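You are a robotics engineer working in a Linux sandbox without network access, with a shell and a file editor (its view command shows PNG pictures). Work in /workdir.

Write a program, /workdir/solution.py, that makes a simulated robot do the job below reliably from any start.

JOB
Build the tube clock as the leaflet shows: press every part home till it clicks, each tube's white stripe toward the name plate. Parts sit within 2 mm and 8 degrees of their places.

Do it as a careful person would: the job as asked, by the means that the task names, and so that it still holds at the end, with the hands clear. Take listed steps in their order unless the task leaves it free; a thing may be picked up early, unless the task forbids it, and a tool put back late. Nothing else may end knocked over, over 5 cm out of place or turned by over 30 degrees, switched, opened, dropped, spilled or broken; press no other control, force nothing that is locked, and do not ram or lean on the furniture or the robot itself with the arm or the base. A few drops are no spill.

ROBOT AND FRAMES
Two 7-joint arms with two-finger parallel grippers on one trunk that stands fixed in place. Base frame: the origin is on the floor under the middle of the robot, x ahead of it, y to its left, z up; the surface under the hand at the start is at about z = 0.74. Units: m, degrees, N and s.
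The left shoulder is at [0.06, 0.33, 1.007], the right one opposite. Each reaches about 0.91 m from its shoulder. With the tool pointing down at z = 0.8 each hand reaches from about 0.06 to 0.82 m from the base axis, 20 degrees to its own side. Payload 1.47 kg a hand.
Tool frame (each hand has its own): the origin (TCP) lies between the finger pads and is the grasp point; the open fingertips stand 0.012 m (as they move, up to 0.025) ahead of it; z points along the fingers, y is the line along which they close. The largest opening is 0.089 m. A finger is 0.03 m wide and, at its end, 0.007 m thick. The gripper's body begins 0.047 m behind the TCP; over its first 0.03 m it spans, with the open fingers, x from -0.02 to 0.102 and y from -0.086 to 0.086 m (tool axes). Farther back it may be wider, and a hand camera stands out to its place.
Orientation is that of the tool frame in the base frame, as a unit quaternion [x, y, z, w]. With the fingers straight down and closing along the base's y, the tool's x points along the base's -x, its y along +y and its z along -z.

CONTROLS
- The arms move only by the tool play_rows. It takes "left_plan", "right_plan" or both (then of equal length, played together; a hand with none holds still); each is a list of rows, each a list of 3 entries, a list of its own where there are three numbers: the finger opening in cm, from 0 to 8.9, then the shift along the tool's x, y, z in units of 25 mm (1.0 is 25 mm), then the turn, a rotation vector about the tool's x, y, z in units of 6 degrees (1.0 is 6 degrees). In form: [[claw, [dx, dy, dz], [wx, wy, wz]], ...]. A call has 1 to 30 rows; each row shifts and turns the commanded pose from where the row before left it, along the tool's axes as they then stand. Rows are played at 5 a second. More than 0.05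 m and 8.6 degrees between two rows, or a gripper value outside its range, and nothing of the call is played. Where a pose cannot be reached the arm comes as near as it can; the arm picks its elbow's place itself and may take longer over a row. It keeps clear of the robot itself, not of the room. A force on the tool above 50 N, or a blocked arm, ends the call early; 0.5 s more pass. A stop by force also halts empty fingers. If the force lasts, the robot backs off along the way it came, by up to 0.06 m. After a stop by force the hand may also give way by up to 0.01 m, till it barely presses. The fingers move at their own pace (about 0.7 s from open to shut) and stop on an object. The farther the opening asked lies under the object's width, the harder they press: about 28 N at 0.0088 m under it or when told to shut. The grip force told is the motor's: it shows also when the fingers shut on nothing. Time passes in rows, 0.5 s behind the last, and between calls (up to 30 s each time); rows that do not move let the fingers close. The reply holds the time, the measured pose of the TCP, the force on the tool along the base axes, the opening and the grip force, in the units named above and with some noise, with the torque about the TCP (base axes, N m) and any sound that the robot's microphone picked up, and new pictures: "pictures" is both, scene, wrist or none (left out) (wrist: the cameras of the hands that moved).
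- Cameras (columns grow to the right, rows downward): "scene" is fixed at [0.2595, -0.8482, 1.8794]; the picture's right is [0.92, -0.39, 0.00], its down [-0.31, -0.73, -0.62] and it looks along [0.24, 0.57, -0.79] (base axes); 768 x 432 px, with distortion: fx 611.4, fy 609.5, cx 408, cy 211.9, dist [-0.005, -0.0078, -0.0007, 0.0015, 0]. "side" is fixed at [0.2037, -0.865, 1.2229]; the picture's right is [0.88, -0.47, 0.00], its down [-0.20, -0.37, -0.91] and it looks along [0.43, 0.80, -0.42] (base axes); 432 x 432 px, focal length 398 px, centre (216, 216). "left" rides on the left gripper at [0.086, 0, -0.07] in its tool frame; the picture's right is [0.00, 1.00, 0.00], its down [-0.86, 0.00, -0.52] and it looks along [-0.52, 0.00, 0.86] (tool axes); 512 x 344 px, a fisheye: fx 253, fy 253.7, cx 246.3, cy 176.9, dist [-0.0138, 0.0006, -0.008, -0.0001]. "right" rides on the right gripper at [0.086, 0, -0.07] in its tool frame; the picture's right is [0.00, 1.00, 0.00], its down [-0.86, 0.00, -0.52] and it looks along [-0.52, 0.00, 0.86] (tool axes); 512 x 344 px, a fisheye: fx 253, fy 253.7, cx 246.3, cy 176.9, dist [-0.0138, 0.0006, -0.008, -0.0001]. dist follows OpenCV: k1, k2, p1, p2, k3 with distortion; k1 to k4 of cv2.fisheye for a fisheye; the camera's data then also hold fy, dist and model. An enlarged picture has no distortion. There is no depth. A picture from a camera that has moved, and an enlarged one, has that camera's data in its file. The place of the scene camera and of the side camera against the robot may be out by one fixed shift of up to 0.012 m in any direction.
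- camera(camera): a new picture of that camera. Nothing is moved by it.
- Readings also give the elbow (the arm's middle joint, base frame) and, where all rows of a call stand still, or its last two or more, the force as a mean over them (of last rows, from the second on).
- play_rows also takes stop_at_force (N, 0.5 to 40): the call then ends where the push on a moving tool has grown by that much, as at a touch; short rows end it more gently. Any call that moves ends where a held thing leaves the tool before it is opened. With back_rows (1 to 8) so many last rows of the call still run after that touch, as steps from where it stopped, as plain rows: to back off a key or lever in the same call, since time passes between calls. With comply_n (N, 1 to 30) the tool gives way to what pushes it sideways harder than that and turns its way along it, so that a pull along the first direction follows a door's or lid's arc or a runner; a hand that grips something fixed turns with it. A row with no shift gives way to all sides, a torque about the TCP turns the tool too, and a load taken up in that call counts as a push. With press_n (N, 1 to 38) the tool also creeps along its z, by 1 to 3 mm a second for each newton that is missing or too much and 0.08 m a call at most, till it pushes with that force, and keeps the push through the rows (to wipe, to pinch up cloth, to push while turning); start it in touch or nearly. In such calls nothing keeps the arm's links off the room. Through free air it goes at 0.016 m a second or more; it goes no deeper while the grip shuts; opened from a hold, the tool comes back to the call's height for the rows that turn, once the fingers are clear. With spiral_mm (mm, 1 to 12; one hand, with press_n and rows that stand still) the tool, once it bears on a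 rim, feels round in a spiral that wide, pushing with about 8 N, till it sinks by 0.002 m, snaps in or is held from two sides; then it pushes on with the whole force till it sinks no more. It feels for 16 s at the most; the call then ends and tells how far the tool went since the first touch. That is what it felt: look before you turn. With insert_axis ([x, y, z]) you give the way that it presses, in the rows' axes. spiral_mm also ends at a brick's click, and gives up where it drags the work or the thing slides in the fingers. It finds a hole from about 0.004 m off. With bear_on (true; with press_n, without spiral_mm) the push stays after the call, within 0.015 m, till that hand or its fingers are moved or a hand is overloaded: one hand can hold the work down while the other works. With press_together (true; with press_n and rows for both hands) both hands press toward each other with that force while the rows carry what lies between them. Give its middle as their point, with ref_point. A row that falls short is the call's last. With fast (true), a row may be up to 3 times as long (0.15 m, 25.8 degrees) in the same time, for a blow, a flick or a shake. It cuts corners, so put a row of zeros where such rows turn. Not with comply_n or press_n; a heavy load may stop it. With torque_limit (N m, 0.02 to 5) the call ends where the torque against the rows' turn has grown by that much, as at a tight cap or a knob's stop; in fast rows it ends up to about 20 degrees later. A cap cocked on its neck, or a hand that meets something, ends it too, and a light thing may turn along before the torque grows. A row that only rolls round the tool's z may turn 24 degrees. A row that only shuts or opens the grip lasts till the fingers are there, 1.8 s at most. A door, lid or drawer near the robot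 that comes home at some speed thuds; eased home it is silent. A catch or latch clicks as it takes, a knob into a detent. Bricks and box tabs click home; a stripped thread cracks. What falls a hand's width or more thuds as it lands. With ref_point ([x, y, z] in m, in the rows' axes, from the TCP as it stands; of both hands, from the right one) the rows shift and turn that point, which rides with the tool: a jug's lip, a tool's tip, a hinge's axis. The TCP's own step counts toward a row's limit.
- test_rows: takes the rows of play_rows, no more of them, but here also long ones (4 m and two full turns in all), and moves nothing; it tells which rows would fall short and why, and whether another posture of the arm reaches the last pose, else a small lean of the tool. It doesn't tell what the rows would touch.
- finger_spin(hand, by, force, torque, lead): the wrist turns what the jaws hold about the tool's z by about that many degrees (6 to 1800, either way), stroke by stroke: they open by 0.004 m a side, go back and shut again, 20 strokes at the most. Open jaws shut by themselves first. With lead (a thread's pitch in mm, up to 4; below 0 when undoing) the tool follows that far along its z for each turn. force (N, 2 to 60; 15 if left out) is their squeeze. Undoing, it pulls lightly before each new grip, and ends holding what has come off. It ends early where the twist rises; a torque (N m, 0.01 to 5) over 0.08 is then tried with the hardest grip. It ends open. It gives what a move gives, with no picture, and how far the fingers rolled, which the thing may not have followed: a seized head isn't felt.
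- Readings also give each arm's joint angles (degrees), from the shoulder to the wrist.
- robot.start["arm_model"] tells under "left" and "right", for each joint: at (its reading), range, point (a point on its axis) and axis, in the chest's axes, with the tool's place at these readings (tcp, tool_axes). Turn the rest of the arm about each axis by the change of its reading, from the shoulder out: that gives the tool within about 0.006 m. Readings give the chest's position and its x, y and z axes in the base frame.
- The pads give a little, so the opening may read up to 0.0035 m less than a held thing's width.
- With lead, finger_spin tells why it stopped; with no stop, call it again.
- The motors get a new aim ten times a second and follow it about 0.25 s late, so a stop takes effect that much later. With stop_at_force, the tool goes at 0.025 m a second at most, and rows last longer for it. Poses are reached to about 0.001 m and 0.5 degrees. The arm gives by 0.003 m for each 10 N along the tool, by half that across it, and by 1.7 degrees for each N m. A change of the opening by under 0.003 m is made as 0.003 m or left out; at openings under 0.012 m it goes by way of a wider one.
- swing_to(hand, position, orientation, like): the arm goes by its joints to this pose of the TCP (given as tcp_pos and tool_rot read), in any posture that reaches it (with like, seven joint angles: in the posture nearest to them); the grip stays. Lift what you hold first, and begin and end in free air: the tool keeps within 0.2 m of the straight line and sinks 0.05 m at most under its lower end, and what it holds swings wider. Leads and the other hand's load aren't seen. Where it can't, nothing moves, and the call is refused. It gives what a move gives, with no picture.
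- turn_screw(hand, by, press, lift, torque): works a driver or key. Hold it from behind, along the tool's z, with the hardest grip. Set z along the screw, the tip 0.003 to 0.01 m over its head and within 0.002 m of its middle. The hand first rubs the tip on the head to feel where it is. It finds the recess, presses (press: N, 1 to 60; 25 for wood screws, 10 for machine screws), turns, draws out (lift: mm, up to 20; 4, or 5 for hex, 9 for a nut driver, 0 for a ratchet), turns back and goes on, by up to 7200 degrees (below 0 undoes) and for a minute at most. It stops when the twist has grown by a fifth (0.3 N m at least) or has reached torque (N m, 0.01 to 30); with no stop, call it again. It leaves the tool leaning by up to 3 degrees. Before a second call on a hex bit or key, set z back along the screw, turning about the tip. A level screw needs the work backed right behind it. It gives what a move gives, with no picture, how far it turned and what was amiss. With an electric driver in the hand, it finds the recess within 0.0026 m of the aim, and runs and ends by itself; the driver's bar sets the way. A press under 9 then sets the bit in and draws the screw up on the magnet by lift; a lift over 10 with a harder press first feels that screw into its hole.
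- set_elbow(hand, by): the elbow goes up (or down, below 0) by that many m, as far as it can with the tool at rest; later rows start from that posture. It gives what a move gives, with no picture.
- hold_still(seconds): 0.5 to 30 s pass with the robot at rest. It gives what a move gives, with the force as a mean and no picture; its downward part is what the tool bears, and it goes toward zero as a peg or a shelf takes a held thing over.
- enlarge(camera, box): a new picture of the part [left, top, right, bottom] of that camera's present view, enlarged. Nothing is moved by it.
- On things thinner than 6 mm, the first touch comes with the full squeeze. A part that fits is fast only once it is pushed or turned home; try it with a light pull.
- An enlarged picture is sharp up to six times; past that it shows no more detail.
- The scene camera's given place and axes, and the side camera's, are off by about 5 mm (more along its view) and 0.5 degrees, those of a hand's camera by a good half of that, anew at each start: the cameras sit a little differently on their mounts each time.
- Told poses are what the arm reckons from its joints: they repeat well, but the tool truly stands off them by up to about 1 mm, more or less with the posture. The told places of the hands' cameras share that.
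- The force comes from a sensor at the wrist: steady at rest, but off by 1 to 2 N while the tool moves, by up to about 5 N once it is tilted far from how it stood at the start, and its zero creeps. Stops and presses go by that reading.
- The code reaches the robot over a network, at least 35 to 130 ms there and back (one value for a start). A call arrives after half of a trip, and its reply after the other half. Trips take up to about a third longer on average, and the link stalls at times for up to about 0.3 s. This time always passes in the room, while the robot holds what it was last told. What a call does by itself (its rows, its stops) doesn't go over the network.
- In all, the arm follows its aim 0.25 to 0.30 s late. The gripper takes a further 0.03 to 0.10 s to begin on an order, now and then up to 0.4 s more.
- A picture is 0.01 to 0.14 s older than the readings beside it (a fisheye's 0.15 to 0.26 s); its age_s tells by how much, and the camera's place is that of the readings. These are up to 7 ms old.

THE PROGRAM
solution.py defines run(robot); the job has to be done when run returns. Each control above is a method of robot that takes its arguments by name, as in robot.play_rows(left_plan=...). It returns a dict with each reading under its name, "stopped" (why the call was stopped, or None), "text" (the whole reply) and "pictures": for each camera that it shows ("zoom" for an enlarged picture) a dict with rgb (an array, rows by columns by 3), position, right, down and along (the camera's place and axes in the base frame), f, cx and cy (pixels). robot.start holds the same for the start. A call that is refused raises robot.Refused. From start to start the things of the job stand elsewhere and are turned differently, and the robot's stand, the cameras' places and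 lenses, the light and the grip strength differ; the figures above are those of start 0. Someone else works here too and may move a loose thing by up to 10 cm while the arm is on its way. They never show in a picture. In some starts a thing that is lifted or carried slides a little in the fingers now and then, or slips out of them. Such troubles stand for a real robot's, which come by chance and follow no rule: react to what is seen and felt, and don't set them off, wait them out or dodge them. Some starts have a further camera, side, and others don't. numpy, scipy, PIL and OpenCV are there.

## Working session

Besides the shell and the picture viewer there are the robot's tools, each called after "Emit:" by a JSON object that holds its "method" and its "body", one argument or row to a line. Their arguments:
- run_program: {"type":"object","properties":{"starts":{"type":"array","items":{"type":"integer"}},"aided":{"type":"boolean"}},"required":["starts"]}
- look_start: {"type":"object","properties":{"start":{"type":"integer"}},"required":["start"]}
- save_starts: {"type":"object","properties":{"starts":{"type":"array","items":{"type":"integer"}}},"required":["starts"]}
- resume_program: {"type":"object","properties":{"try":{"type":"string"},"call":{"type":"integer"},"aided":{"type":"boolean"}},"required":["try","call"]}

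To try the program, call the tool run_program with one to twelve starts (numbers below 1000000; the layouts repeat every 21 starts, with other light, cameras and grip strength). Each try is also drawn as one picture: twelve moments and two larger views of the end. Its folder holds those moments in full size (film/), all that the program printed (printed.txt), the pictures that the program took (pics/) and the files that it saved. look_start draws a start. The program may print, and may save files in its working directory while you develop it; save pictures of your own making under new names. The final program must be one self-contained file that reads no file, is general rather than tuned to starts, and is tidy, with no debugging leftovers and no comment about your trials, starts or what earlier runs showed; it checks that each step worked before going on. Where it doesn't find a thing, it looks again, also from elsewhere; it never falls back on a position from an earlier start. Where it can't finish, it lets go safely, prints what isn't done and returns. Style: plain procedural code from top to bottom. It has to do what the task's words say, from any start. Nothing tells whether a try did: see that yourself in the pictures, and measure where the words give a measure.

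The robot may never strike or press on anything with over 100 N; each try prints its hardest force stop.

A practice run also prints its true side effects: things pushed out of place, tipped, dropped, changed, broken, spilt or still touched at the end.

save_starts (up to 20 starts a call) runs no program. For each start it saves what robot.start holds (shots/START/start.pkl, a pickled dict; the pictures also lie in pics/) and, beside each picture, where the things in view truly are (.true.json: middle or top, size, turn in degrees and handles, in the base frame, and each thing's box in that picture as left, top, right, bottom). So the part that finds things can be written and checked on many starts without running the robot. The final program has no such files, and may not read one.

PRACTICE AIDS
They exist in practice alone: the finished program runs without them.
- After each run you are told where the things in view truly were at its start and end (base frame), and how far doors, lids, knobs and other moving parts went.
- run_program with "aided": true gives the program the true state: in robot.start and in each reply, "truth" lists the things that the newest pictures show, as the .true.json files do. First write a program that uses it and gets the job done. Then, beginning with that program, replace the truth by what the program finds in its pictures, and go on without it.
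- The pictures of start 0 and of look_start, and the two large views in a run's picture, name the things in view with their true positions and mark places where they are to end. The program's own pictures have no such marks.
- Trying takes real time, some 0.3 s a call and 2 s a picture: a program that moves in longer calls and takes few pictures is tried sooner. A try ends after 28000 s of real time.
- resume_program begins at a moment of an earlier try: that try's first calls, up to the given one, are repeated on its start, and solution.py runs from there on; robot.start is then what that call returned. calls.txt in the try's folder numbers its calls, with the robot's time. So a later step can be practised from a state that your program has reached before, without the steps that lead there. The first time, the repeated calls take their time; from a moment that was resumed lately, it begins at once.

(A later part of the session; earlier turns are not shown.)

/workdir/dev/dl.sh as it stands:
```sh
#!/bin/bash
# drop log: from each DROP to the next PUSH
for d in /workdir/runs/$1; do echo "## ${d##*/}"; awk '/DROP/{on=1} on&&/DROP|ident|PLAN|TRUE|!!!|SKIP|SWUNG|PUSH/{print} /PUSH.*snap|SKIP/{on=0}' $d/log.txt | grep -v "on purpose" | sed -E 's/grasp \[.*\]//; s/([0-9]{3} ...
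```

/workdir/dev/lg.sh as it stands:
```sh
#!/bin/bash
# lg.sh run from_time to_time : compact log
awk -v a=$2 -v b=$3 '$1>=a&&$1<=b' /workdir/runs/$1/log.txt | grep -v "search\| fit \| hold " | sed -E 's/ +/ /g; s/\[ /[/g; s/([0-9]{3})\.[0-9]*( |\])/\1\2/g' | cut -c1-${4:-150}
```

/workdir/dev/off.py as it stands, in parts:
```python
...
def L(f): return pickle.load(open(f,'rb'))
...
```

Emit:
{"method": "run_program", "body": {
  "starts": [3,7,12,13],
  "aided": true
}}

```text
start 3: the program ran to its end; ended at 3000 s after 1723 calls; force stops 0; side effects: none; picture: runs/027_start3/film.png
truly, at the start (base frame, m): clock plinth middle [0.464, 0.061, 0.76], turned -125.0 degrees; logic module middle [0.623, 0.422, 0.748], turned 106.0 degrees; timer module middle [0.474, 0.383, 0.748], turned 118.0 degrees; power module middle [0.443, 0.269, 0.75], turned -169.0 degrees; buzzer module middle [0.488, 0.329, 0.749], turned -84.0 degrees; smoked hood middle [0.505, -0.244, 0.753], turned 151.0 degrees; brass knob middle [0.801, 0.314, 0.748], turned -5.0 degrees; brass knob middle [0.663, -0.11, 0.748], turned 58.0 degrees; dot lamp middle [0.722, -0.016, 0.762], turned 143.0 degrees; dot lamp middle [0.6, -0.338, 0.762], turned -160.0 degrees; glow tube middle [0.673, 0.145, 0.771], turned -161.0 degrees; glow tube middle [0.735, 0.295, 0.771], turned -27.0 degrees; glow tube middle [0.59, 0.287, 0.771], turned -48.0 degrees; glow tube middle [0.65, 0.03, 0.771], turned 125.0 degrees; glow tube middle [0.656, -0.025, 0.771], turned 108.0 degrees; glow tube middle [0.77, -0.253, 0.771], turned 24.0 degrees
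truly, at the end (base frame, m): clock plinth middle [0.463, 0.062, 0.76], turned -124.0 degrees; logic module middle [0.515, 0.092, 0.772], turned -124.0 degrees; timer module middle [0.49, 0.056, 0.772], turned -124.0 degrees; power module middle [0.468, 0.023, 0.773], turned -125.0 degrees; buzzer module middle [0.307, -0.221, 0.749], turned -50.0 degrees; smoked hood middle [0.484, 0.048, 0.777], turned 56.0 degrees; brass knob middle [0.424, -0.042, 0.777], turned -111.0 degrees; brass knob middle [0.545, 0.137, 0.777], turned 48.0 degrees; dot lamp middle [0.465, 0.113, 0.786], turned 1.0 degrees; dot lamp middle [0.6, -0.338, 0.762], turned -160.0 degrees; glow tube middle [0.498, 0.161, 0.795], turned -126.0 degrees; glow tube middle [0.735, 0.295, 0.771], turned -27.0 degrees; glow tube middle [0.59, 0.287, 0.771], turned -48.0 degrees; glow tube middle [0.65, 0.03, 0.771], turned 125.0 degrees; glow tube middle [0.656, -0.025, 0.771], turned 108.0 degrees; glow tube middle [0.77, -0.253, 0.771], turned 24.0 degrees
Setback: dropped on purpose
Setback: dropped on purpose
Setback: dropped on purpose
Setback: no buzzer is where it was seen
Setback: no buzzer is where it was seen
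Setback: no buzzer is where it was seen
Setback: dropped on purpose
Setback: dropped on purpose
Setback: the hood did not click in
Setback: dropped on purpose
Setback: no knob is where it was seen
Setback: dropped on purpose
Setback: dropped on purpose
Setback: the fingers did not get the lamp
Setback: dropped on purpose
The clock is built.

start 7: the program ran to its end; ended at 3372 s after 1967 calls; force stops 0; side effects: none; picture: runs/027_start7/film.png
truly, at the start (base frame, m): clock plinth middle [0.46, -0.014, 0.76], turned 15.0 degrees; logic module middle [0.462, 0.22, 0.748], turned 63.0 degrees; timer module middle [0.783, 0.263, 0.748], turned -90.0 degrees; power module middle [0.43, -0.14, 0.75], turned 141.0 degrees; buzzer module middle [0.607, 0.33, 0.749], turned 46.0 degrees; smoked hood middle [0.708, -0.528, 0.753], turned -16.0 degrees; brass knob middle [0.791, 0.124, 0.748], turned 94.0 degrees; brass knob middle [0.762, 0.043, 0.748], turned 110.0 degrees; dot lamp middle [0.47, 0.287, 0.762], turned -165.0 degrees; dot lamp middle [0.675, -0.215, 0.762], turned 52.0 degrees; glow tube middle [0.525, 0.164, 0.771], turned -65.0 degrees; glow tube middle [0.691, -0.018, 0.771], turned 61.0 degrees; glow tube middle [0.779, 0.347, 0.771], turned 65.0 degrees; glow tube middle [0.475, -0.236, 0.771], turned 94.0 degrees; glow tube middle [0.597, -0.166, 0.771], turned 32.0 degrees; glow tube middle [0.554, -0.413, 0.771], turned 13.0 degrees
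truly, at the end (base frame, m): clock plinth middle [0.46, -0.014, 0.76], turned 15.0 degrees; logic module middle [0.401, -0.003, 0.772], turned 15.0 degrees; timer module middle [0.444, 0.008, 0.772], turned 15.0 degrees; power module middle [0.482, 0.019, 0.773], turned 15.0 degrees; buzzer module middle [0.517, 0.028, 0.772], turned 16.0 degrees; smoked hood middle [0.595, -0.068, 0.753], turned 36.0 degrees; brass knob middle [0.508, -0.008, 0.771], turned -118.0 degrees; brass knob middle [0.398, -0.035, 0.771], turned 126.0 degrees; dot lamp middle [0.426, -0.052, 0.786], turned -156.0 degrees; dot lamp middle [0.675, -0.215, 0.762], turned 52.0 degrees; glow tube middle [0.551, 0.186, 0.75], turned -46.0 degrees; glow tube middle [0.691, -0.018, 0.771], turned 61.0 degrees; glow tube middle [0.369, -0.067, 0.795], turned 15.0 degrees; glow tube middle [0.475, -0.236, 0.771], turned 94.0 degrees; glow tube middle [0.597, -0.166, 0.771], turned 32.0 degrees; glow tube middle [0.554, -0.413, 0.771], turned 13.0 degrees
Setback: the fingers did not get the timer
Setback: dropped on purpose
Setback: dropped on purpose
Setback: no buzzer is where it was seen
Setback: dropped on purpose
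Setback: dropped on purpose
Setback: dropped on purpose
Setback: the fingers met something at the hood
Setback: there is no way to take the hood
Setback: there is no way to take the hood
Setback: dropped on purpose
Setback: no knob is where it was seen
Setback: no knob is where it was seen
Setback: no knob is where it was seen
Setback: no knob is where it was seen
Setback: dropped on purpose
Setback: no knob is where it was seen
Setback: there is no way to take the knob
Setback: dropped on purpose
Setback: dropped on purpose
The clock is built.

start 12: the program ran to its end; ended at 3914 s after 2300 calls; force stops 0; side effects: none; picture: runs/027_start12/film.png
truly, at the start (base frame, m): clock plinth middle [0.53, -0.056, 0.76], turned -85.0 degrees; logic module middle [0.739, -0.067, 0.748], turned -45.0 degrees; timer module middle [0.585, 0.328, 0.748], turned -174.0 degrees; power module middle [0.418, 0.126, 0.75], turned -154.0 degrees; buzzer module middle [0.558, 0.279, 0.749], turned 160.0 degrees; smoked hood middle [0.506, -0.411, 0.753], turned 170.0 degrees; brass knob middle [0.56, -0.316, 0.748], turned -178.0 degrees; brass knob middle [0.732, 0.116, 0.748], turned 116.0 degrees; dot lamp middle [0.553, 0.423, 0.762], turned 133.0 degrees; dot lamp middle [0.439, -0.306, 0.762], turned 44.0 degrees; glow tube middle [0.863, 0.34, 0.771], turned -134.0 degrees; glow tube middle [0.509, 0.163, 0.771], turned 77.0 degrees; glow tube middle [0.827, 0.199, 0.771], turned 118.0 degrees; glow tube middle [0.749, -0.393, 0.771], turned -29.0 degrees; glow tube middle [0.674, 0.042, 0.771], turned 75.0 degrees; glow tube middle [0.659, -0.436, 0.771], turned 123.0 degrees
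truly, at the end (base frame, m): clock plinth middle [0.53, -0.057, 0.76], turned -85.0 degrees; logic module middle [0.525, -0.118, 0.776], turned -5.0 degrees; timer module middle [0.52, -0.022, 0.772], turned -173.0 degrees; power module middle [0.527, -0.077, 0.775], turned -83.0 degrees; buzzer module middle [0.561, -0.12, 0.772], turned -85.0 degrees; smoked hood middle [0.489, -0.428, 0.753], turned -61.0 degrees; brass knob middle [0.565, -0.162, 0.777], turned -166.0 degrees; brass knob middle [0.524, -0.02, 0.785], turned -19.0 degrees; dot lamp middle [0.499, -0.016, 0.786], turned 155.0 degrees; dot lamp middle [0.439, -0.306, 0.762], turned 44.0 degrees; glow tube middle [0.863, 0.34, 0.771], turned -134.0 degrees; glow tube middle [0.475, 0.169, 0.75], turned 77.0 degrees; glow tube middle [0.494, 0.042, 0.795], turned -85.0 degrees; glow tube middle [0.749, -0.393, 0.771], turned -29.0 degrees; glow tube middle [0.674, 0.042, 0.771], turned 75.0 degrees; glow tube middle [0.659, -0.436, 0.771], turned 123.0 degrees
Setback: dropped on purpose
Setback: the timer slipped
Setback: no timer is where it was seen
Setback: no timer is where it was seen
Setback: dropped on purpose
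Setback: the logic has moved
Setback: the logic has moved
Setback: no logic is where it was seen
Setback: dropped on purpose
Setback: dropped on purpose
Setback: the power has moved
Setback: no power is where it was seen
Setback: no power is where it was seen
Setback: dropped on purpose
Setback: the hood did not click in
Setback: the left arm was held up: it fell short
Setback: the hood did not click in
Setback: dropped on purpose
Setback: the fingers did not get the knob
Setback: the fingers met something at the knob
Setback: no knob is where it was seen
Setback: no knob is where it was seen
Setback: dropped on purpose
Setback: the knob slipped
Setback: dropped on purpose
Setback: dropped on purpose
The clock is built.

start 13: the program ran to its end; ended at 2819 s after 1630 calls; force stops 0; side effects: none; picture: runs/027_start13/film.png
truly, at the start (base frame, m): clock plinth middle [0.448, 0.057, 0.76], turned -61.0 degrees; logic module middle [0.477, 0.373, 0.748], turned 68.0 degrees; timer module middle [0.511, 0.524, 0.748], turned 7.0 degrees; power module middle [0.746, 0.419, 0.75], turned -27.0 degrees; buzzer module middle [0.732, 0.142, 0.749], turned -10.0 degrees; smoked hood middle [0.583, -0.205, 0.753], turned -79.0 degrees; brass knob middle [0.751, -0.259, 0.748], turned -160.0 degrees; brass knob middle [0.455, 0.238, 0.748], turned 168.0 degrees; dot lamp middle [0.747, 0.184, 0.762], turned -128.0 degrees; dot lamp middle [0.462, -0.266, 0.762], turned 106.0 degrees; glow tube middle [0.633, 0.193, 0.771], turned -82.0 degrees; glow tube middle [0.638, 0.498, 0.771], turned -72.0 degrees; glow tube middle [0.684, 0.162, 0.771], turned 36.0 degrees; glow tube middle [0.76, -0.051, 0.771], turned -34.0 degrees; glow tube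 middle [0.592, 0.186, 0.771], turned -4.0 degrees; glow tube middle [0.516, -0.118, 0.771], turned 59.0 degrees
truly, at the end (base frame, m): clock plinth middle [0.447, 0.057, 0.76], turned -61.0 degrees; logic module middle [0.443, 0.117, 0.772], turned -61.0 degrees; timer module middle [0.465, 0.078, 0.772], turned -60.0 degrees; power module middle [0.484, 0.044, 0.773], turned -61.0 degrees; buzzer module middle [0.477, 0.009, 0.772], turned 158.0 degrees; smoked hood middle [0.684, -0.285, 0.759], turned -113.0 degrees; brass knob middle [0.522, -0.025, 0.777], turned -98.0 degrees; brass knob middle [0.417, 0.164, 0.777], turned 73.0 degrees; dot lamp middle [0.403, 0.082, 0.786], turned 12.0 degrees; dot lamp middle [0.462, -0.266, 0.762], turned 106.0 degrees; glow tube middle [0.633, 0.193, 0.771], turned -82.0 degrees; glow tube middle [0.638, 0.498, 0.771], turned -72.0 degrees; glow tube middle [0.374, 0.132, 0.795], turned -61.0 degrees; glow tube middle [0.76, -0.051, 0.771], turned -34.0 degrees; glow tube middle [0.592, 0.186, 0.771], turned -4.0 degrees; glow tube middle [0.516, -0.118, 0.771], turned 59.0 degrees
Setback: dropped on purpose
Setback: dropped on purpose
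Setback: no buzzer is where it was seen
Setback: dropped on purpose
Setback: no buzzer is where it was seen
Setback: no buzzer is where it was seen
Setback: dropped on purpose
Setback: dropped on purpose
Setback: the fingers met something at the hood
Setback: there is no way to take the hood
Setback: there is no way to take the hood
Setback: dropped on purpose
Setback: no knob is where it was seen
Setback: dropped on purpose
Setback: dropped on purpose
Setback: dropped on purpose
Setback: the left arm was held up: it fell short
The clock is built.
```

```bash
cd /workdir; dev/dl.sh '027_*' | cut -c1-700
```

```text
## 027_start12
DROP timer rack [0.66 0.32] (0.680,0.377 z0 t180 y-111);i0.94 #26 [679 376 755 ] y-112 t180;i0.95 #27 [679 376 755 ] y-114 t180;P left s0 w21 hand over [ 0.4 -0.12] t0;P over gap 17.5;TRUE (0.401,-0.117 z0 t0 y-120);i1.12 #32 [ 401 -117 740 ] y-120 t0;i1.08 #33 [ 400 -116 740 ] y-120 t0;P left s0 w18 seat;!!!!! ('the timer slipped');i-1.76 #44 [513 -7.29 778] y-101 t105;i-0.41 #45 [732 -62.05 740 ] y-45 t0;i0.24 #46 [851 544 755] y173 t180;i-0.24 #47 [861 339 740 ] y36 t0;i-0.16 #48 [551 278 753] y100 t110;i-0.13 #49 [560 270 756] y-147 t110;i-0.91 #50 [409 124 753] y95 t110;!!!!! ('no timer is where it was seen');i-1.85 #59 [532 -1.41 763 ] y95 t0;i0.22 #60 [849 546 755 ] y179 t180;i-0.34 #
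DROP logic plinth [ 0.52 -0.12] (0.529,-0.121 z23 t25 y4);i0.47 #95 [ 526 -121 763 ] y2 t0;i0.80 #96 [ 528 -123 767] y4 t25;P left s0 w44 upright [ 0.4 -0.12] t0;!!!!! ('the logic has moved');i0.43 #106 [ 528 -120 763 ] y4 t0;i0.37 #107 [ 529 -124 767] y4 t30;P right s1 w44 upright [ 0.4 -0.12] t0;!!!!! ('the logic has moved');i-1.42 #117 [ 530 -121 763 ] y4 t0;i-0.46 #118 [521 145 740 ] y130 t0;i-0.34 #119 [863 336 740 ] y-19 t0;i-0.33 #120 [694 19.03 763] y-50 t105;i-0.30 #121 [708 92.25 759] y-174 t64;i-0.21 #122 [ 773 -409 763] y-38 t105;i-0.17 #123 [ 748 -348 756] y-77 t55;i-0.50 #124 [556 273 754] y-45 t110;!!!!! ('no logic is where it was seen');i0.37 #133 [ 528 -116 763 ] y4 t0;i0.60
DROP buzzer plinth [0.55 0.06] (0.511,0.103 z-2 t103 y-142);i-0.04 #150 [728 122 752] y104 t105;i0.15 #151 [728 116 758] y79 t158;i0.96 #152 [504 97.28 752] y-141 t105;i0.86 #153 [503 98.01 751] y-142 t105;P left s20 w23 upright [ 0.4 -0.12] t25;TRUE (0.395,-0.118 z0 t0 y0);i1.21 #157 [ 395 -118 740 ] y-0 t0;i1.18 #158 [ 395 -118 740 ] y-0 t0;P right s0 w16 seat;CLICK
DROP power plinth [ 0.54 -0.09] (0.530,-0.080 z22 t177 y-106);i0.49 #174 [531 -81.12 782 ] y-108 t180;i0.35 #175 [529 -80.54 782 ] y-106 t180;P right s10 w21 hand over [ 0.4 -0.12] t0;!!!!! ('the power has moved');i-1.15 #185 [530 -80.36 763 ] y74 t0;i-0.10 #186 [735 111 740 ] y-41 t0;i0.20 #187 [729 120 752] y-39 t45;i-0.74 #188 [ 556 -310 740 ] y140 t0;i-0.43 #189 [489 169 756] y-118 t110;i-0.96 #190 [863 340 740 ] y-164 t0;i-0.62 #191 [493 168 759] y-38 t105;!!!!! ('no power is where it was seen');i0.25 #200 [530 -80.32 782 ] y-105 t180;i-0.61 #201 [512 -30.52 757] y-61 t67;i-0.17 #202 [726 114 740 ] y-167 t0;i0.00 #203 [725 114 751] y-2 t48;i-0.08 #204 [ 565 -316 740 ] y4 t0;i0.00 #205 [
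DROP hood plinth [ 0.55 -0.16] (0.447,-0.121 z0 t166 y-108);i1.24 #236 [ 438 -120 740 ] y77 t0;i1.15 #237 [ 448 -120 755] y73 t10;P right s7 w40 upright [ 0.5 -0.45] t0;TRUE (0.499,-0.451 z0 t180 y150);i1.15 #241 [ 501 -451 740 ] y150 t0;i1.08 #242 [ 499 -449 740 ] y150 t0;P right s0 w40 seat;PUSH hood r 8:14.9 w9:14.5 w9:14.0 2:16.5;PUSH hood r 8:15.5 w9:14.6 w9:13.9 2:16.5;PUSH hood r 8:14.0 w9:13.2 w9:12.9 2:14.9;!!!!! ('the hood did not click in');TRUE (0.498,-0.449 z0 t180 y150);i0.89 #260 [ 499 -448 740 ] y151 t0;i1.21 #261 [ 497 -448 740 ] y149 t0;P left s55 w40 hand over [ 0.5 -0.45] t0;!!!!! ('the left arm was held up: it fell short');i1.32 #270 [ 496 -447 740 ] y150 t0;i1.45 #271 [
DROP knob plinth [ 0.52 -0.03] (0.560,-0.316 z0 t0 y-178) (0.521,-0.017 z32 t27 y-29);i0.59 #309 [535 -45.78 774 ] y-132 t90;i0.41 #310 [510 -14.56 789 ] y-168 t55;P right s0 w22 upright [0.4 0.11] t25;!!!!! ('the fingers did not get the knob');i0.32 #320 [526 -33.48 774 ] y98 t90;i0.61 #321 [514 11.48 765] y-162 t58;P left s0 w25 as it lies [0.56 0.22] t58;!!!!! ('the fingers met something at the knob');i0.65 #331 [533 -17.89 763 ] y3 t0;i0.12 #332 [517 22.88 754] y-57 t46;i-0.70 #333 [494 163 740 ] y1 t0;i-0.91 #334 [ 750 -392 740 ] y-8 t0;i-0.89 #335 [677 39.53 755 ] y22 t180;i-0.99 #336 [ 661 -439 740 ] y9 t0;i-1.15 #337 [885 352 740 ] y-6 t0;!!!!! ('no knob is where it was seen');i-0.34
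DROP knob plinth [ 0.56 -0.17] (0.627,-0.240 z-4 t90 y-27) (0.523,-0.020 z31 t27 y-18);i1.47 #373 [ 626 -241 740 ] y8 t0;i1.30 #374 [ 629 -233 751 ] y-116 t90;P right s5 w22 upright [ 0.57 -0.27] t25;!!!!! ('the knob slipped');i1.50 #385 [ 617 -262 755 ] y-24 t180;i1.45 #386 [ 617 -262 755 ] y-35 t180;P left s35 w22 hand over [ 0.57 -0.27] t0;P over gap 21.8;TRUE (0.568,-0.272 z0 t0 y28) (0.523,-0.020 z31 t27 y-18);i1.60 #391 [ 567 -271 740 ] y-5 t0;i1.64 #392 [ 568 -272 740 ] y-9 t0;P right s5 w22 seat;CLICK
DROP lamp plinth [ 0.57 -0.04] (0.603,-0.024 z-2 t91 y172);i1.29 #408 [600 -43.77 745] y-98 t90;i0.95 #409 [601 -43.87 745] y83 t90;P right s0 w43 as it lies [ 0.58 -0.25] t90;TRUE (0.561,-0.268 z-2 t91 y-49);i0.96 #413 [ 577 -253 745] y43 t90;i1.06 #414 [ 577 -254 745] y-138 t90;P right s55 w11 seat;CLICK
DROP tube rack [0.68 0.18] (0.475,0.169 z-4 t92 y77) (0.724,0.183 z-7 t101 y-103);i0.28 #435 [692 183 750] y-179 t88;i0.38 #436 [694 178 759] y7 t99;P left s11 w18 as it lies [0.55 0.21] t99;TRUE (0.475,0.169 z-4 t92 y77) (0.562,0.235 z-6 t92 y-26);i0.39 #440 [549 206 750] y-113 t88;i0.38 #441 [549 207 750 ] y-114 t88;P left s38 w18 upright [0.56 0.23] t0;TRUE (0.475,0.169 z-4 t92 y77);i1.17 #445 [561 235 740 ] y-5 t0;i0.95 #446 [561 235 740 ] y6 t0;P left s0 w18 seat;CLICK;
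## 027_start13
DROP timer rack [0.69 0.28] (0.736,0.352 z0 t0 y-54);i1.12 #26 [735 352 740 ] y-54 t0;i1.11 #27 [736 352 740 ] y-54 t0;P left s0 w18 seat;CLICK
DROP logic plinth [0.43 0.17] (0.464,0.197 z0 t180 y-83);i1.12 #43 [465 198 755 ] y-83 t180;i1.10 #44 [465 198 755 ] y-83 t180;P right s5 w21 hand over [0.55 0.27] t0;P over gap 16.7;TRUE (0.546,0.265 z0 t0 y-150);i1.18 #49 [545 265 740 ] y-150 t0;i1.17 #50 [545 265 740 ] y-149 t0;P left s0 w17 seat;CLICK
DROP buzzer plinth [0.48 0.01] (0.478,0.008 z24 t180 y158);i-1.96 #88 [482 24.6 763 ] y-155 t0;i0.66 #89 [676 292 757 ] y64 t180;i0.28 #90 [678 269 759] y-145 t159;i0.58 #91 [ 664 -264 757 ] y75 t180;i0.19 #92 [ 663 -272 758] y54 t159;i-0.84 #93 [ 751 -258 740 ] y-168 t0;i0.04 #94 [458 247 753] y-19 t110;i0.16 #95 [451 241 758] y33 t157;i-0.02 #96 [744 431 753] y-24 t110;i-0.25 #97 [764 437 753 ] y70 t105;!!!!! ('no buzzer is where it was seen');i-1.75 #106 [473 31.69 763 ] y10 t0;i0.05 #107 [448 243 752] y-25 t105;i0.12 #108 [450 238 758] y107 t159;i-0.09 #109 [674 275 757 ] y-30 t180;i-0.05 #110 [676 259 758] y86 t166;i-0.28 #111 [ 658 -271 757 ] y-174 t180;i0.11 #112 [ 664 -267 759] y-52 
DROP power rack [0.69 0.4 ] (0.716,0.443 z-1 t177 y-30);i0.72 #148 [715 443 758 ] y153 t180;i1.15 #149 [715 443 758 ] y-30 t180;P left s5 w21 hand over [ 0.52 -0.35] t0;P over gap 17.0;TRUE (0.519,-0.350 z0 t0 y-150);i1.33 #154 [ 519 -349 740 ] y-150 t0;i1.24 #155 [ 519 -349 740 ] y-150 t0;P right s0 w17 seat;CLICK
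DROP hood rack [ 0.69 -0.28] (0.684,-0.285 z0 t20 y-113);i1.14 #171 [ 673 -280 760 ] y67 t90;i1.16 #172 [ 669 -277 760 ] y67 t90;P right s0 w26 hand over [0.5 0.38] t0;!!!!! ('the fingers met something at the hood');i1.57 #182 [ 683 -291 740 ] y67 t0;i1.36 #183 [ 686 -285 740 ] y67 t0;!!!!! ('there is no way to take the hood');i1.31 #192 [ 692 -289 760 ] y-114 t90;i1.42 #193 [ 685 -284 740 ] y67 t0;!!!!! ('there is no way to take the hood');i1.43 #202 [ 684 -283 740 ] y69 t0;i1.20 #203 [ 683 -280 740 ] y67 t0;!!!!! ('there is no way to take the hood');SKIP ('hood', np.float64(0.0))
DROP knob plinth [0.36 0.14] (0.751,-0.259 z0 t0 y-160) (0.331,0.155 z0 t180 y108);i0.78 #216 [330 155 755 ] y-81 t180;i0.68 #217 [330 155 755 ] y121 t180;P right s5 w22 hand over [0.46 0.27] t0;P over gap 21.7;TRUE (0.751,-0.259 z0 t0 y-160) (0.458,0.272 z0 t0 y13);i1.65 #222 [458 272 740 ] y-3 t0;i1.67 #223 [457 272 740 ] y-1 t0;P left s5 w22 seat;CLICK
DROP knob rack [ 0.68 -0.24] (0.761,-0.283 z0 t180 y113) (0.417,0.164 z30 t0 y74);i-1.84 #252 [500 32.8 763] y7 t0;i1.52 #253 [ 760 -282 755 ] y25 t180;i1.41 #254 [ 760 -282 755 ] y12 t180;P right s5 w22 hand over [ 0.5 -0.2] t0;P over gap 21.7;TRUE (0.501,-0.199 z0 t0 y-108) (0.417,0.164 z30 t0 y74);i1.16 #259 [ 501 -198 740 ] y3 t0;i1.36 #260 [ 501 -198 740 ] y-9 t0;P right s5 w22 seat;CLICK
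DROP lamp rack [0.68 0.27] (0.744,0.250 z-2 t91 y20);i1.21 #276 [751 231 745] y-68 t90;i1.20 #277 [751 231 745] y112 t90;P left s55 w11 seat;CLICK
DROP tube plinth [ 0.52 -0.02] (0.402,-0.097 z-5 t92 y-55);i0.79 #293 [428 -80.78 750] y27 t88;i0.64 #294 [428 -81.67 750 ] y30 t88;P left s43 w18 upright [0.6 0.07] t0;!!!!! ('the left arm was held up: it fell short');i0.55 #303 [426 -82.22 750] y29 t88;i0.67 #304 [427 -82.04 750] y29 t88;P left s43 w18 upright [ 0.4 -0.15] t0;TRUE;i1.11 #308 [ 402 -147 740 ] y-7 t0;i1.02 #309 [ 402 -147 740 ] y6 t0;P right s0 w18 seat;CLICK;
## 027_start3
DROP timer rack [0.67 0.35] (0.588,0.382 z0 t0 y75);i1.14 #26 [587 382 740 ] y75 t0;i1.09 #27 [587 382 740 ] y75 t0;P left s0 w18 seat;CLICK
DROP logic plinth [0.47 0.13] (0.468,0.134 z23 t25 y52);i0.50 #43 [464 137 763 ] y52 t0;i0.73 #44 [470 131 768] y52 t27;P left s2 w44 upright [0.56 0.38] t0;TRUE (0.564,0.379 z0 t0 y-1);i1.31 #48 [563 378 740 ] y-1 t0;i1.23 #49 [563 378 740 ] y-1 t0;P left s0 w17 seat;CLICK
DROP buzzer plinth [ 0.42 -0.05] (0.307,-0.221 z0 t180 y-50);i0.03 #65 [793 316 752] y152 t105;i0.19 #66 [795 314 757 ] y93 t152;i0.02 #67 [ 668 -108 752 ] y-152 t105;i0.14 #68 [ 663 -105 759] y-9 t153;i0.03 #69 [ 667 -308 752 ] y180 t105;i-0.18 #70 [ 660 -314 758] y167 t166;i-0.14 #71 [461 273 752] y19 t105;i-0.08 #72 [455 273 756] y-72 t128;i0.09 #73 [ 778 -253 752] y-162 t105;i-0.17 #74 [ 774 -250 756] y70 t112;i0.07 #75 [666 139 751] y53 t105;i-0.02 #76 [670 138 756] y-71 t115;!!!!! ('no buzzer is where it was seen');i-0.00 #85 [804 316 757 ] y16 t180;i0.19 #86 [795 316 757] y80 t145;i0.39 #87 [ 664 -317 757] y-96 t180;i0.03 #88 [ 660 -316 758] y47 t163;i0.18 #89 [688 343 752 ] y-98 t105
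DROP power plinth [0.55 0.13] (0.615,0.108 z-1 t177 y83);i0.84 #145 [614 108 758 ] y87 t180;i0.96 #146 [614 108 758 ] y83 t180;P right s15 w21 hand over [0.5 0.28] t0;P over gap 16.7;TRUE (0.499,0.283 z0 t0 y-149);i1.41 #151 [498 283 740 ] y-150 t0;i1.26 #152 [498 282 740 ] y-149 t0;P left s0 w17 seat;CLICK
DROP hood plinth [0.47 0.03] (0.408,0.036 z31 t180 y120);i1.35 #168 [405 35.86 763 ] y120 t0;i1.10 #169 [403 37.65 763 ] y120 t0;P left s0 w40 upright [0.46 0.35] t0;TRUE;i1.25 #173 [457 344 740 ] y30 t0;i1.27 #174 [457 344 740 ] y30 t0;P left s0 w40 seat;PUSH hood l 8:17.4 w9:17.0 w9:17.2 2:17.9;PUSH hood l 8:17.4 w9:17.2 w9:17.0 2:18.3;PUSH hood l 8:17.3 w9:16.9 w9:16.9 2:18.0;!!!!! ('the hood did not click in');TRUE (0.458,0.345 z0 t180 y30);i1.40 #192 [458 346 740 ] y30 t0;i1.47 #193 [458 345 740 ] y29 t0;P right s30 w40 hand over [0.46 0.35] t0;P over gap 40.0;TRUE (0.459,0.352 z0 t0 y0);i1.31 #198 [458 352 740 ] y0 t0;i1.51 #199 [458 351 740 ] y0 t0;P left s0 w40 seat;CLICK
DROP knob plinth [0.39 0.03] (0.801,0.314 z0 t0 y-5) (0.358,0.042 z0 t180 y113);i1.09 #215 [357 41.28 755 ] y31 t180;i1.23 #216 [357 41.3 755 ] y77 t180;P right s5 w22 hand over [ 0.4 -0.15] t0;P over gap 21.6;TRUE (0.801,0.314 z0 t0 y-5) (0.400,-0.147 z0 t0 y-37);i1.70 #221 [ 400 -147 740 ] y-7 t0;i1.58 #222 [ 399 -146 740 ] y0 t0;P left s5 w22 seat;CLICK
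DROP knob plinth [0.43 0.07] (0.434,0.077 z31 t0 y-165) (0.546,0.136 z30 t0 y48);i1.28 #250 [433 76. 770 ] y-8 t0;i1.18 #251 [433 76.03 770 ] y-8 t0;P right s0 w22 upright [ 0.49 -0.14] t0;TRUE (0.493,-0.136 z0 t0 y-157) (0.546,0.136 z30 t0 y48);i1.60 #255 [ 492 -135 740 ] y8 t0;i1.55 #256 [ 492 -135 740 ] y-4 t0;P right s0 w22 seat;CLICK
DROP lamp plinth [0.51 0.16] (0.487,0.222 z-3 t91 y120);i0.88 #272 [505 233 745] y31 t90;i0.98 #273 [505 233 745] y-149 t90;P left s0 w39 as it lies [0.52 0.29] t90;!!!!! ('the fingers did not get the lamp');i1.19 #289 [483 261 745] y-84 t90;i1.15 #290 [483 261 745] y-84 t90;P right s40 w11 seat;CLICK
DROP tube rack [0.69 0.35] (0.584,0.382 z-2 t92 y-167);i0.45 #308 [556 368 750] y-154 t88;i0.50 #309 [557 367 750 ] y-152 t88;P left s28 w18 upright [0.56 0.38] t0;TRUE;i1.16 #313 [554 374 740 ] y-4 t0;i1.07 #314 [554 374 740 ] y-4 t0;P left s0 w18 seat;CLICK;
## 027_start7
DROP timer rack [0.65 0.24] (0.701,0.293 z0 t180 y-51);i0.86 #41 [701 294 755] y-49 t180;i0.85 #42 [699 294 755 ] y-50 t180;P left s0 w30 as it lies [0.65 0.41] t180;TRUE (0.654,0.409 z0 t180 y-45);i1.01 #46 [652 410 755 ] y-45 t180;i0.99 #47 [652 410 755 ] y-45 t180;P left s0 w21 hand over [0.43 0.12] t0;P over gap 17.9;TRUE (0.431,0.123 z0 t0 y90);i1.18 #52 [430 124 740 ] y91 t0;i1.17 #53 [430 124 740 ] y91 t0;P left s0 w18 seat;CLICK
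DROP logic plinth [ 0.35 -0.03] (0.356,-0.042 z23 t2 y-65);i0.71 #69 [355 -43.12 763 ] y-66 t0;i0.68 #70 [356 -42.48 763 ] y-64 t0;P left s0 w17 upright [0.4 0.11] t0;TRUE (0.400,0.111 z0 t0 y180);i1.17 #74 [399 112 740 ] y-180 t0;i1.13 #75 [399 111 740 ] y180 t0;P left s0 w17 seat;CLICK
DROP buzzer rack [0.68 0.12] (0.738,0.151 z-2 t103 y113);i0.07 #111 [784 126 752 ] y-0 t105;i0.23 #112 [784 125 756] y83 t143;i0.10 #113 [756 46.27 752 ] y-9 t105;i0.24 #114 [756 47.96 756] y62 t139;i0.79 #115 [734 159 752] y116 t105;i0.74 #116 [734 160 752] y116 t105;P left s0 w21 as it lies [0.56 0.25] t105;TRUE (0.567,0.243 z-2 t103 y134);i0.75 #120 [560 249 751] y133 t105;i0.77 #121 [560 249 751] y137 t105;P left s20 w23 upright [0.56 0.25] t25;TRUE (0.564,0.254 z-2 t103 y-122);i1.04 #125 [559 248 752] y-123 t105;i0.89 #126 [559 248 751] y-123 t105;P left s20 w23 upright [0.56 0.24] t25;TRUE (0.567,0.254 z-5 t122 y-142);i0.75 #130 [562 250 752] y-126 t105;i1.08 #131 [564 248 755] y-140 t
DROP power plinth [0.52 0.03] (0.487,-0.127 z-2 t98 y-43);i0.48 #153 [ 479 -134 755] y-43 t110;i0.62 #154 [ 479 -133 753] y-43 t100;P right s25 w36 upright [ 0.4 -0.17] t25;TRUE (0.402,-0.167 z0 t0 y-179);i1.32 #158 [ 402 -167 740 ] y-179 t0;i1.30 #159 [ 402 -167 740 ] y-179 t0;P left s0 w17 seat;CLICK
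DROP hood plinth [ 0.48 -0.01] (0.596,-0.070 z0 t145 y39);i1.20 #175 [593 -67.7 740 ] y40 t0;i1.22 #176 [595 -73.78 740 ] y40 t0;P left s55 w40 upright [0.59 0.4 ] t0;!!!!! ('the fingers met something at the hood');i1.03 #186 [595 -67.37 740 ] y36 t0;i1.21 #187 [595 -67.3 740 ] y36 t0;!!!!! ('there is no way to take the hood');i1.19 #196 [596 -65.79 740 ] y36 t0;i1.25 #197 [594 -68.2 740 ] y36 t0;!!!!! ('there is no way to take the hood');i1.35 #206 [594 -68.2 740 ] y36 t0;i1.10 #207 [594 -68.16 740 ] y36 t0;!!!!! ('there is no way to take the hood');SKIP ('hood', np.float64(0.0))
DROP knob plinth [0.51 0. ] (0.508,-0.008 z24 t180 y-118) (0.762,0.043 z0 t0 y110);i-2.24 #219 [493 8.04 774 ] y66 t90;i0.51 #220 [508 -7.08 778 ] y156 t180;i0.18 #221 [504 -5.28 769] y153 t44;i-1.02 #222 [524 164 740 ] y5 t0;i-0.96 #223 [779 346 755 ] y-130 t180;i-1.15 #224 [ 577 -146 740 ] y6 t0;i-1.04 #225 [ 551 -413 740 ] y5 t0;!!!!! ('no knob is where it was seen');i0.41 #234 [507 -6.63 778 ] y-94 t180;i-0.63 #235 [457 0.04 801] y170 t64;i-1.09 #236 [784 350 751 ] y9 t90;i-1.06 #237 [ 597 -168 755 ] y-98 t180;i-1.02 #238 [ 553 -415 755 ] y131 t180;i-0.99 #239 [523 162 755 ] y-146 t180;i-1.04 #240 [ 475 -238 740 ] y8 t0;!!!!! ('no knob is where it was seen');i-2.24 #255 [487 9.34 774 ] y
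DROP knob plinth [ 0.43 -0.03] (0.508,-0.008 z24 t180 y-118) (0.398,-0.035 z24 t0 y126);i0.44 #295 [507 -6.65 778 ] y-86 t180;i-1.39 #296 [504 24.9 750] y173 t72;i0.56 #297 [391 -38.26 774 ] y52 t90;i-0.16 #298 [422 -53.79 806] y-74 t61;i-1.02 #299 [ 597 -167 755 ] y-93 t180;i-0.96 #300 [522 163 755 ] y43 t180;i-1.06 #301 [ 553 -413 755 ] y5 t180;i-1.04 #302 [ 475 -237 740 ] y4 t0;!!!!! ('no knob is where it was seen');i-2.25 #311 [503 -5.54 774 ] y106 t90;i0.53 #312 [424 -30.02 774 ] y-53 t90;i0.84 #313 [456 -4.87 751] y-86 t94;!!!!! ('there is no way to take the knob');i-2.14 #322 [480 20.6 774 ] y-45 t90;i0.45 #323 [417 -35.29 763 ] y-2 t0;i0.14 #324 [360 -22.96 776] y-7 t102;i0.43 #325 [
DROP lamp rack [0.67 0.23] (0.629,0.231 z-1 t91 y-67);i1.00 #341 [648 240 745] y-156 t90;i0.96 #342 [647 240 745] y-157 t90;P right s55 w11 seat;CLICK
DROP tube plinth [0.52 0.04] (0.551,0.186 z-4 t92 y-46) (0.490,0.158 z-2 t92 y-61);i0.84 #368 [476 185 750] y115 t88;i0.65 #369 [476 185 750 ] y118 t88;P right s38 w18 upright [0.44 0.13] t0;TRUE (0.551,0.186 z-4 t92 y-46);i0.91 #373 [438 135 740 ] y-8 t0;i1.02 #374 [438 135 740 ] y-0 t0;P left s0 w18 seat;CLICK;
```

```bash
cd /workdir; cat dev/ed.py; awk 'length>120{print FILENAME": "FNR": "length}' src/*.py | wc -l; awk 'length>125{print FILENAME": "FNR": "length}' src/*.py | wc -l; dev/lg.sh 027_start12 440 1000 | grep -B3 -A1 "has moved" | head -30; which black ruff flake8 pyflakes; python3 -c "import black" ; python3 --version
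```

```text
def sub(f,a,b):
    f=f if '/' in f else '/workdir/src/'+f
    s=open(f).read(); assert s.count(a)==1,(f,a,s.count(a)); open(f,'w').write(s.replace(a,b))
def between(f,a,b,new):
    f=f if '/' in f else '/workdir/src/'+f
    s=open(f).read(); i=s.index(a); j=s.index(b,i) if b else len(s); open(f,'w').write(s[:i]+new+s[j:])
20
9
 867 ident 0.80 #96 [528 -123 767] yaw 4 tilt 25
 867 PLAN logic left slant 0 w44 upright [0.4 -0.12] tilt 0 grasp [0. -4.05 29.69] 0.3s
 883 match -1.93 #97 [528 -123 767] yaw 3 tilt 25
 883 !!!!! Setback('the logic has moved')
 920 ===== logic -0.054
--
 960 ident 0.37 #107 [529 -124 767] yaw 4 tilt 30
 960 PLAN logic right slant 1 w44 upright [0.4 -0.12] tilt 0 grasp [0. -9.88 29.92] 0.3s
 972 match -1.94 #108 [530 -124 767] yaw 2 tilt 30
 972 !!!!! Setback('the logic has moved')
Python 3.13.15which: no black in (/usr/local/sbin:/usr/local/bin:/usr/sbin:/usr/bin:/sbin:/bin)
which: no ruff in (/usr/local/sbin:/usr/local/bin:/usr/sbin:/usr/bin:/sbin:/bin)
which: no flake8 in (/usr/local/sbin:/usr/local/bin:/usr/sbin:/usr/bin:/sbin:/bin)
which: no pyflakes in (/usr/local/sbin:/usr/local/bin:/usr/sbin:/usr/bin:/sbin:/bin)
Traceback (most recent call last):
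  File "<string>", line 1, in <module>
    import black
ModuleNotFoundError: No module named 'black'
```

```bash
cd /workdir; cat dev/pairs.py; python3 dev/pairs.py 4 380 'runs/027_start12/09[5-7]_*.pkl' 'runs/027_start12/17[4-6]_*.pkl' 'runs/027_start12/10[78]_*.pkl'; ls runs/027_start12 | sed -n 95,98p
```

```text
exec(open('/workdir/dev/off.py').read())
ims=[]
for g in sys.argv[3:]:
  for f in sorted(glob.glob(g)):
    z=L(f)
    im=z['rgb'].astype(float); im=np.clip((im/np.percentile(im,99))**0.6*255,0,255).astype(np.uint8)[...,::-1].copy()
    S=int(sys.argv[2]); im=cv2.resize(im,(S,S),interpolation=cv2.INTER_AREA); cv2.putText(im,f[9:-4],(3,14),0,0.5,(0,0,255),1); ims.append(im)
sheet(ims,int(sys.argv[1]),'a')
095_examin_logic.pkl
096_examin_logic.pkl
097_pick_logic.pkl
098_wide.pkl
```

View /workdir/v/a.png

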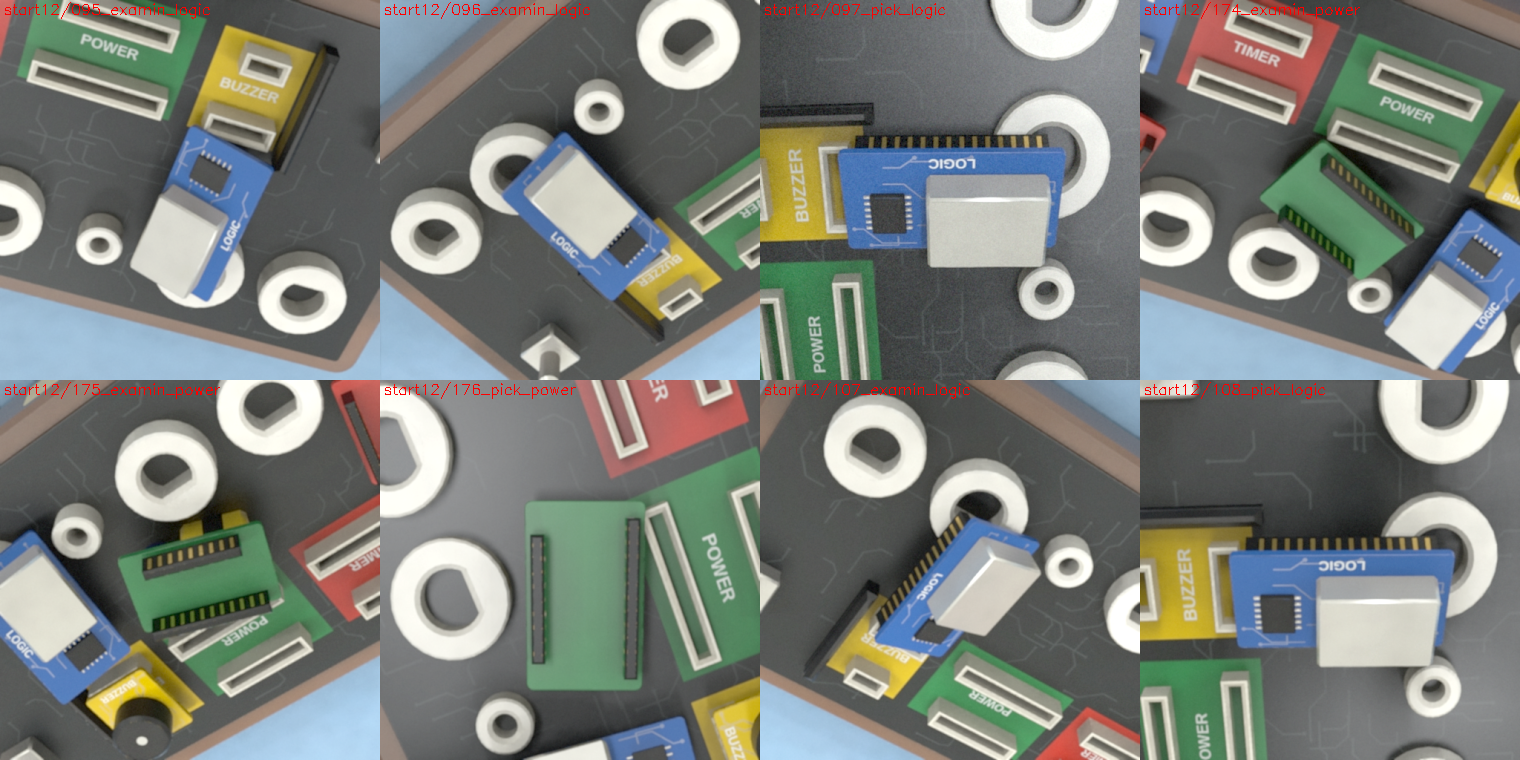

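```bash
cd /workdir; cat dev/off.py; cat > dev/y1.py <<'E'
exec(open('/workdir/dev/off.py').read())
for run in sys.argv[1:]:
  out={}
  for f in sorted(glob.glob('runs/%s/*.pkl'%run))[:130]:
    z=L(f); red,g,blue=[l[::2,::2] for l in z['layers']]
    t=blue>=min(1.25,np.quantile(blue/(red+2),0.9))*(red+2)
    c=np.array([np.median(l[t]) for l in (red,g,blue)])
    print(f.split('/')[-1][:14], 'y%+.2f'%z['pose'][1,3],np.round(c),'%.2f %.2f'%(t.mean(),c[2]/c[0]),end=' | ') if int(f.split('/')[-1][:3]) in list(range(1,9))+list(range(9,130,6))+[97,108] else 0
  print()
E
python3 dev/y1.py 027_start12 | fold -w 250
```

```text
import glob,pickle,sys,time
for f in ('a_geom','b_model','c_vision'): exec(open(f'/workdir/src/{f}.py').read())
np.set_printoptions(precision=2,suppress=True,linewidth=160)
def L(f): return pickle.load(open(f,'rb'))
KIND={'clock plinth':'plinth','logic module':'logic','timer module':'timer','power module':'power','buzzer module':'buzzer','smoked hood':'hood','brass knob':'knob','dot lamp':'lamp','glow tube':'tube'}
def tpose(t): return shift(t['centre'][0],t['centre'][1],TABLE_Z)@spin(Z,t['yaw'])
def prep(z,mount=np.eye(4)):
    z=dict(z,pose=camera_pose(z)@mount); z['mount']=z['pose']
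    z['layers']=cv2.split(cv2.GaussianBlur(z['rgb'].astype(np.float32),(0,0),0.8))
    z['free']=np.ones(z['rgb'].shape[:2],np.uint8)
    return z
def show(z,solids,pose,half=None,size=400,text='',found=True):
    c=project(z,place(pose,np.concatenate([s[1] for s in solids])))
    m=(c.min(0)+c.max(0))/2; half=half or (c.max(0)-c.min(0)).max()*0.6+5
    k=size/2/half
    A=np.array([[k,0,size/2-k*m[0]],[0,k,size/2-k*m[1]]])
    im=cv2.warpAffine(z['rgb'],A,(size,size),flags=cv2.INTER_CUBIC)
    im=np.clip(im*(200/np.percentile(im,97)),0,255).astype(np.uint8)[...,::-1].copy()
    for i,(_,V,tr) in enumerate(solids):
        P,n=outline(z,V,pose); uv=project(z,place(pose,P))
        lab=draw_solids(z,solids,pose,z['free'].shape)
        for u in uv[sample(lab,uv-1.5*n,0)==i+1]@A[:,:2].T+A[:,2]: cv2.circle(im,tuple(np.round(u*16).astype(int)),16,(0,255,0) if tr else (255,0,255),-1,cv2.LINE_AA,4)
    cv2.putText(im,text,(3,14),0,0.45,(0,255,255),1)
    return im
def sheet(ims,cols,out):
    H,W=ims[0].shape[:2]; rows=(len(ims)+cols-1)//cols
    M=np.zeros((rows*H,cols*W,3),np.uint8)
    for k,i in enumerate(ims): M[k//cols*H:k//cols*H+H,k%cols*W:k%cols*W+W]=i
    cv2.imwrite('/workdir/v/'+out+'.png',M)Traceback (most recent call last):
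  File "/workdir/dev/y1.py", line 5, in <module>
    z=L(f); red,g,blue=[l[::2,::2] for l in z['layers']]
                                            ~^^^^^^^^^^
KeyError: 'layers'
```

```bash
cd /workdir; sed -i "s/for l in z\['layers'\]/for l in cv2.split(z['rgb'].astype(np.float32))/" dev/y1.py; python3 dev/y1.py 027_start12 | fold -w 250
```

```text
001_wide.pkl y+0.45 [ 69.  96. 120.] 0.60 1.74 | 002_wide.pkl y+0.42 [ 62.  85. 106.] 0.56 1.71 | 003_wide.pkl y+0.12 [ 61.  85. 106.] 0.60 1.74 | 004_wide.pkl y+0.08 [ 67.  93. 117.] 0.70 1.75 | 005_wide.pkl y-0.45 [ 80. 109. 134.] 0.61 1.67 | 006_w
ide.pkl y-0.42 [ 78. 105. 130.] 0.60 1.67 | 007_wide.pkl y-0.12 [ 74. 101. 124.] 0.54 1.68 | 008_wide.pkl y-0.08 [ 78. 106. 130.] 0.68 1.67 | 009_calibr_.pk y-0.17 [ 87. 118. 145.] 0.64 1.67 | 015_examin_tim y+0.33 [ 72. 100. 125.] 0.90 1.74 | 021_wi
de.pkl y+0.08 [ 67.  93. 117.] 0.70 1.75 | 027_examin_tim y+0.49 [ 77. 105. 131.] 0.83 1.70 | 033_examin_tim y-0.06 [ 87. 118. 143.] 0.91 1.64 | 039_wide.pkl y+0.15 [ 64.  89. 112.] 0.70 1.75 | 045_examin_tim y-0.14 [ 81. 111. 136.] 0.91 1.68 | 051_w
ide.pkl y+0.38 [ 70.  97. 121.] 0.61 1.73 | 057_wide.pkl y-0.06 [ 73.  99. 121.] 0.54 1.66 | 063_examin_tim y+0.34 [ 72.  97. 120.] 0.94 1.67 | 069_wide.pkl y+0.42 [ 70.  96. 119.] 0.56 1.70 | 075_wide.pkl y-0.08 [ 73.  99. 122.] 0.68 1.67 | 081_exam
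in_tim y+0.09 [ 69.  95. 119.] 0.93 1.72 | 087_wide.pkl y+0.45 [ 67.  92. 116.] 0.60 1.73 | 093_wide.pkl y-0.12 [ 78. 106. 130.] 0.54 1.67 | 097_pick_logic y-0.16 [21. 50. 89.] 0.12 4.24 | 099_wide.pkl y+0.48 [ 67.  92. 114.] 0.56 1.70 | 105_wide.pkl
 y-0.14 [ 79. 107. 132.] 0.66 1.67 | 108_pick_logic y-0.17 [22. 46. 80.] 0.10 3.64 | 111_wide.pkl y+0.06 [ 65.  90. 113.] 0.55 1.74 | 117_examin_log y-0.11 [26. 58. 83.] 0.10 3.19 | 123_examin_log y-0.53 [ 87. 118. 146.] 0.95 1.68 | 129_wide.pkl y-0.
45 [ 80. 108. 134.] 0.61 1.67 | 
```

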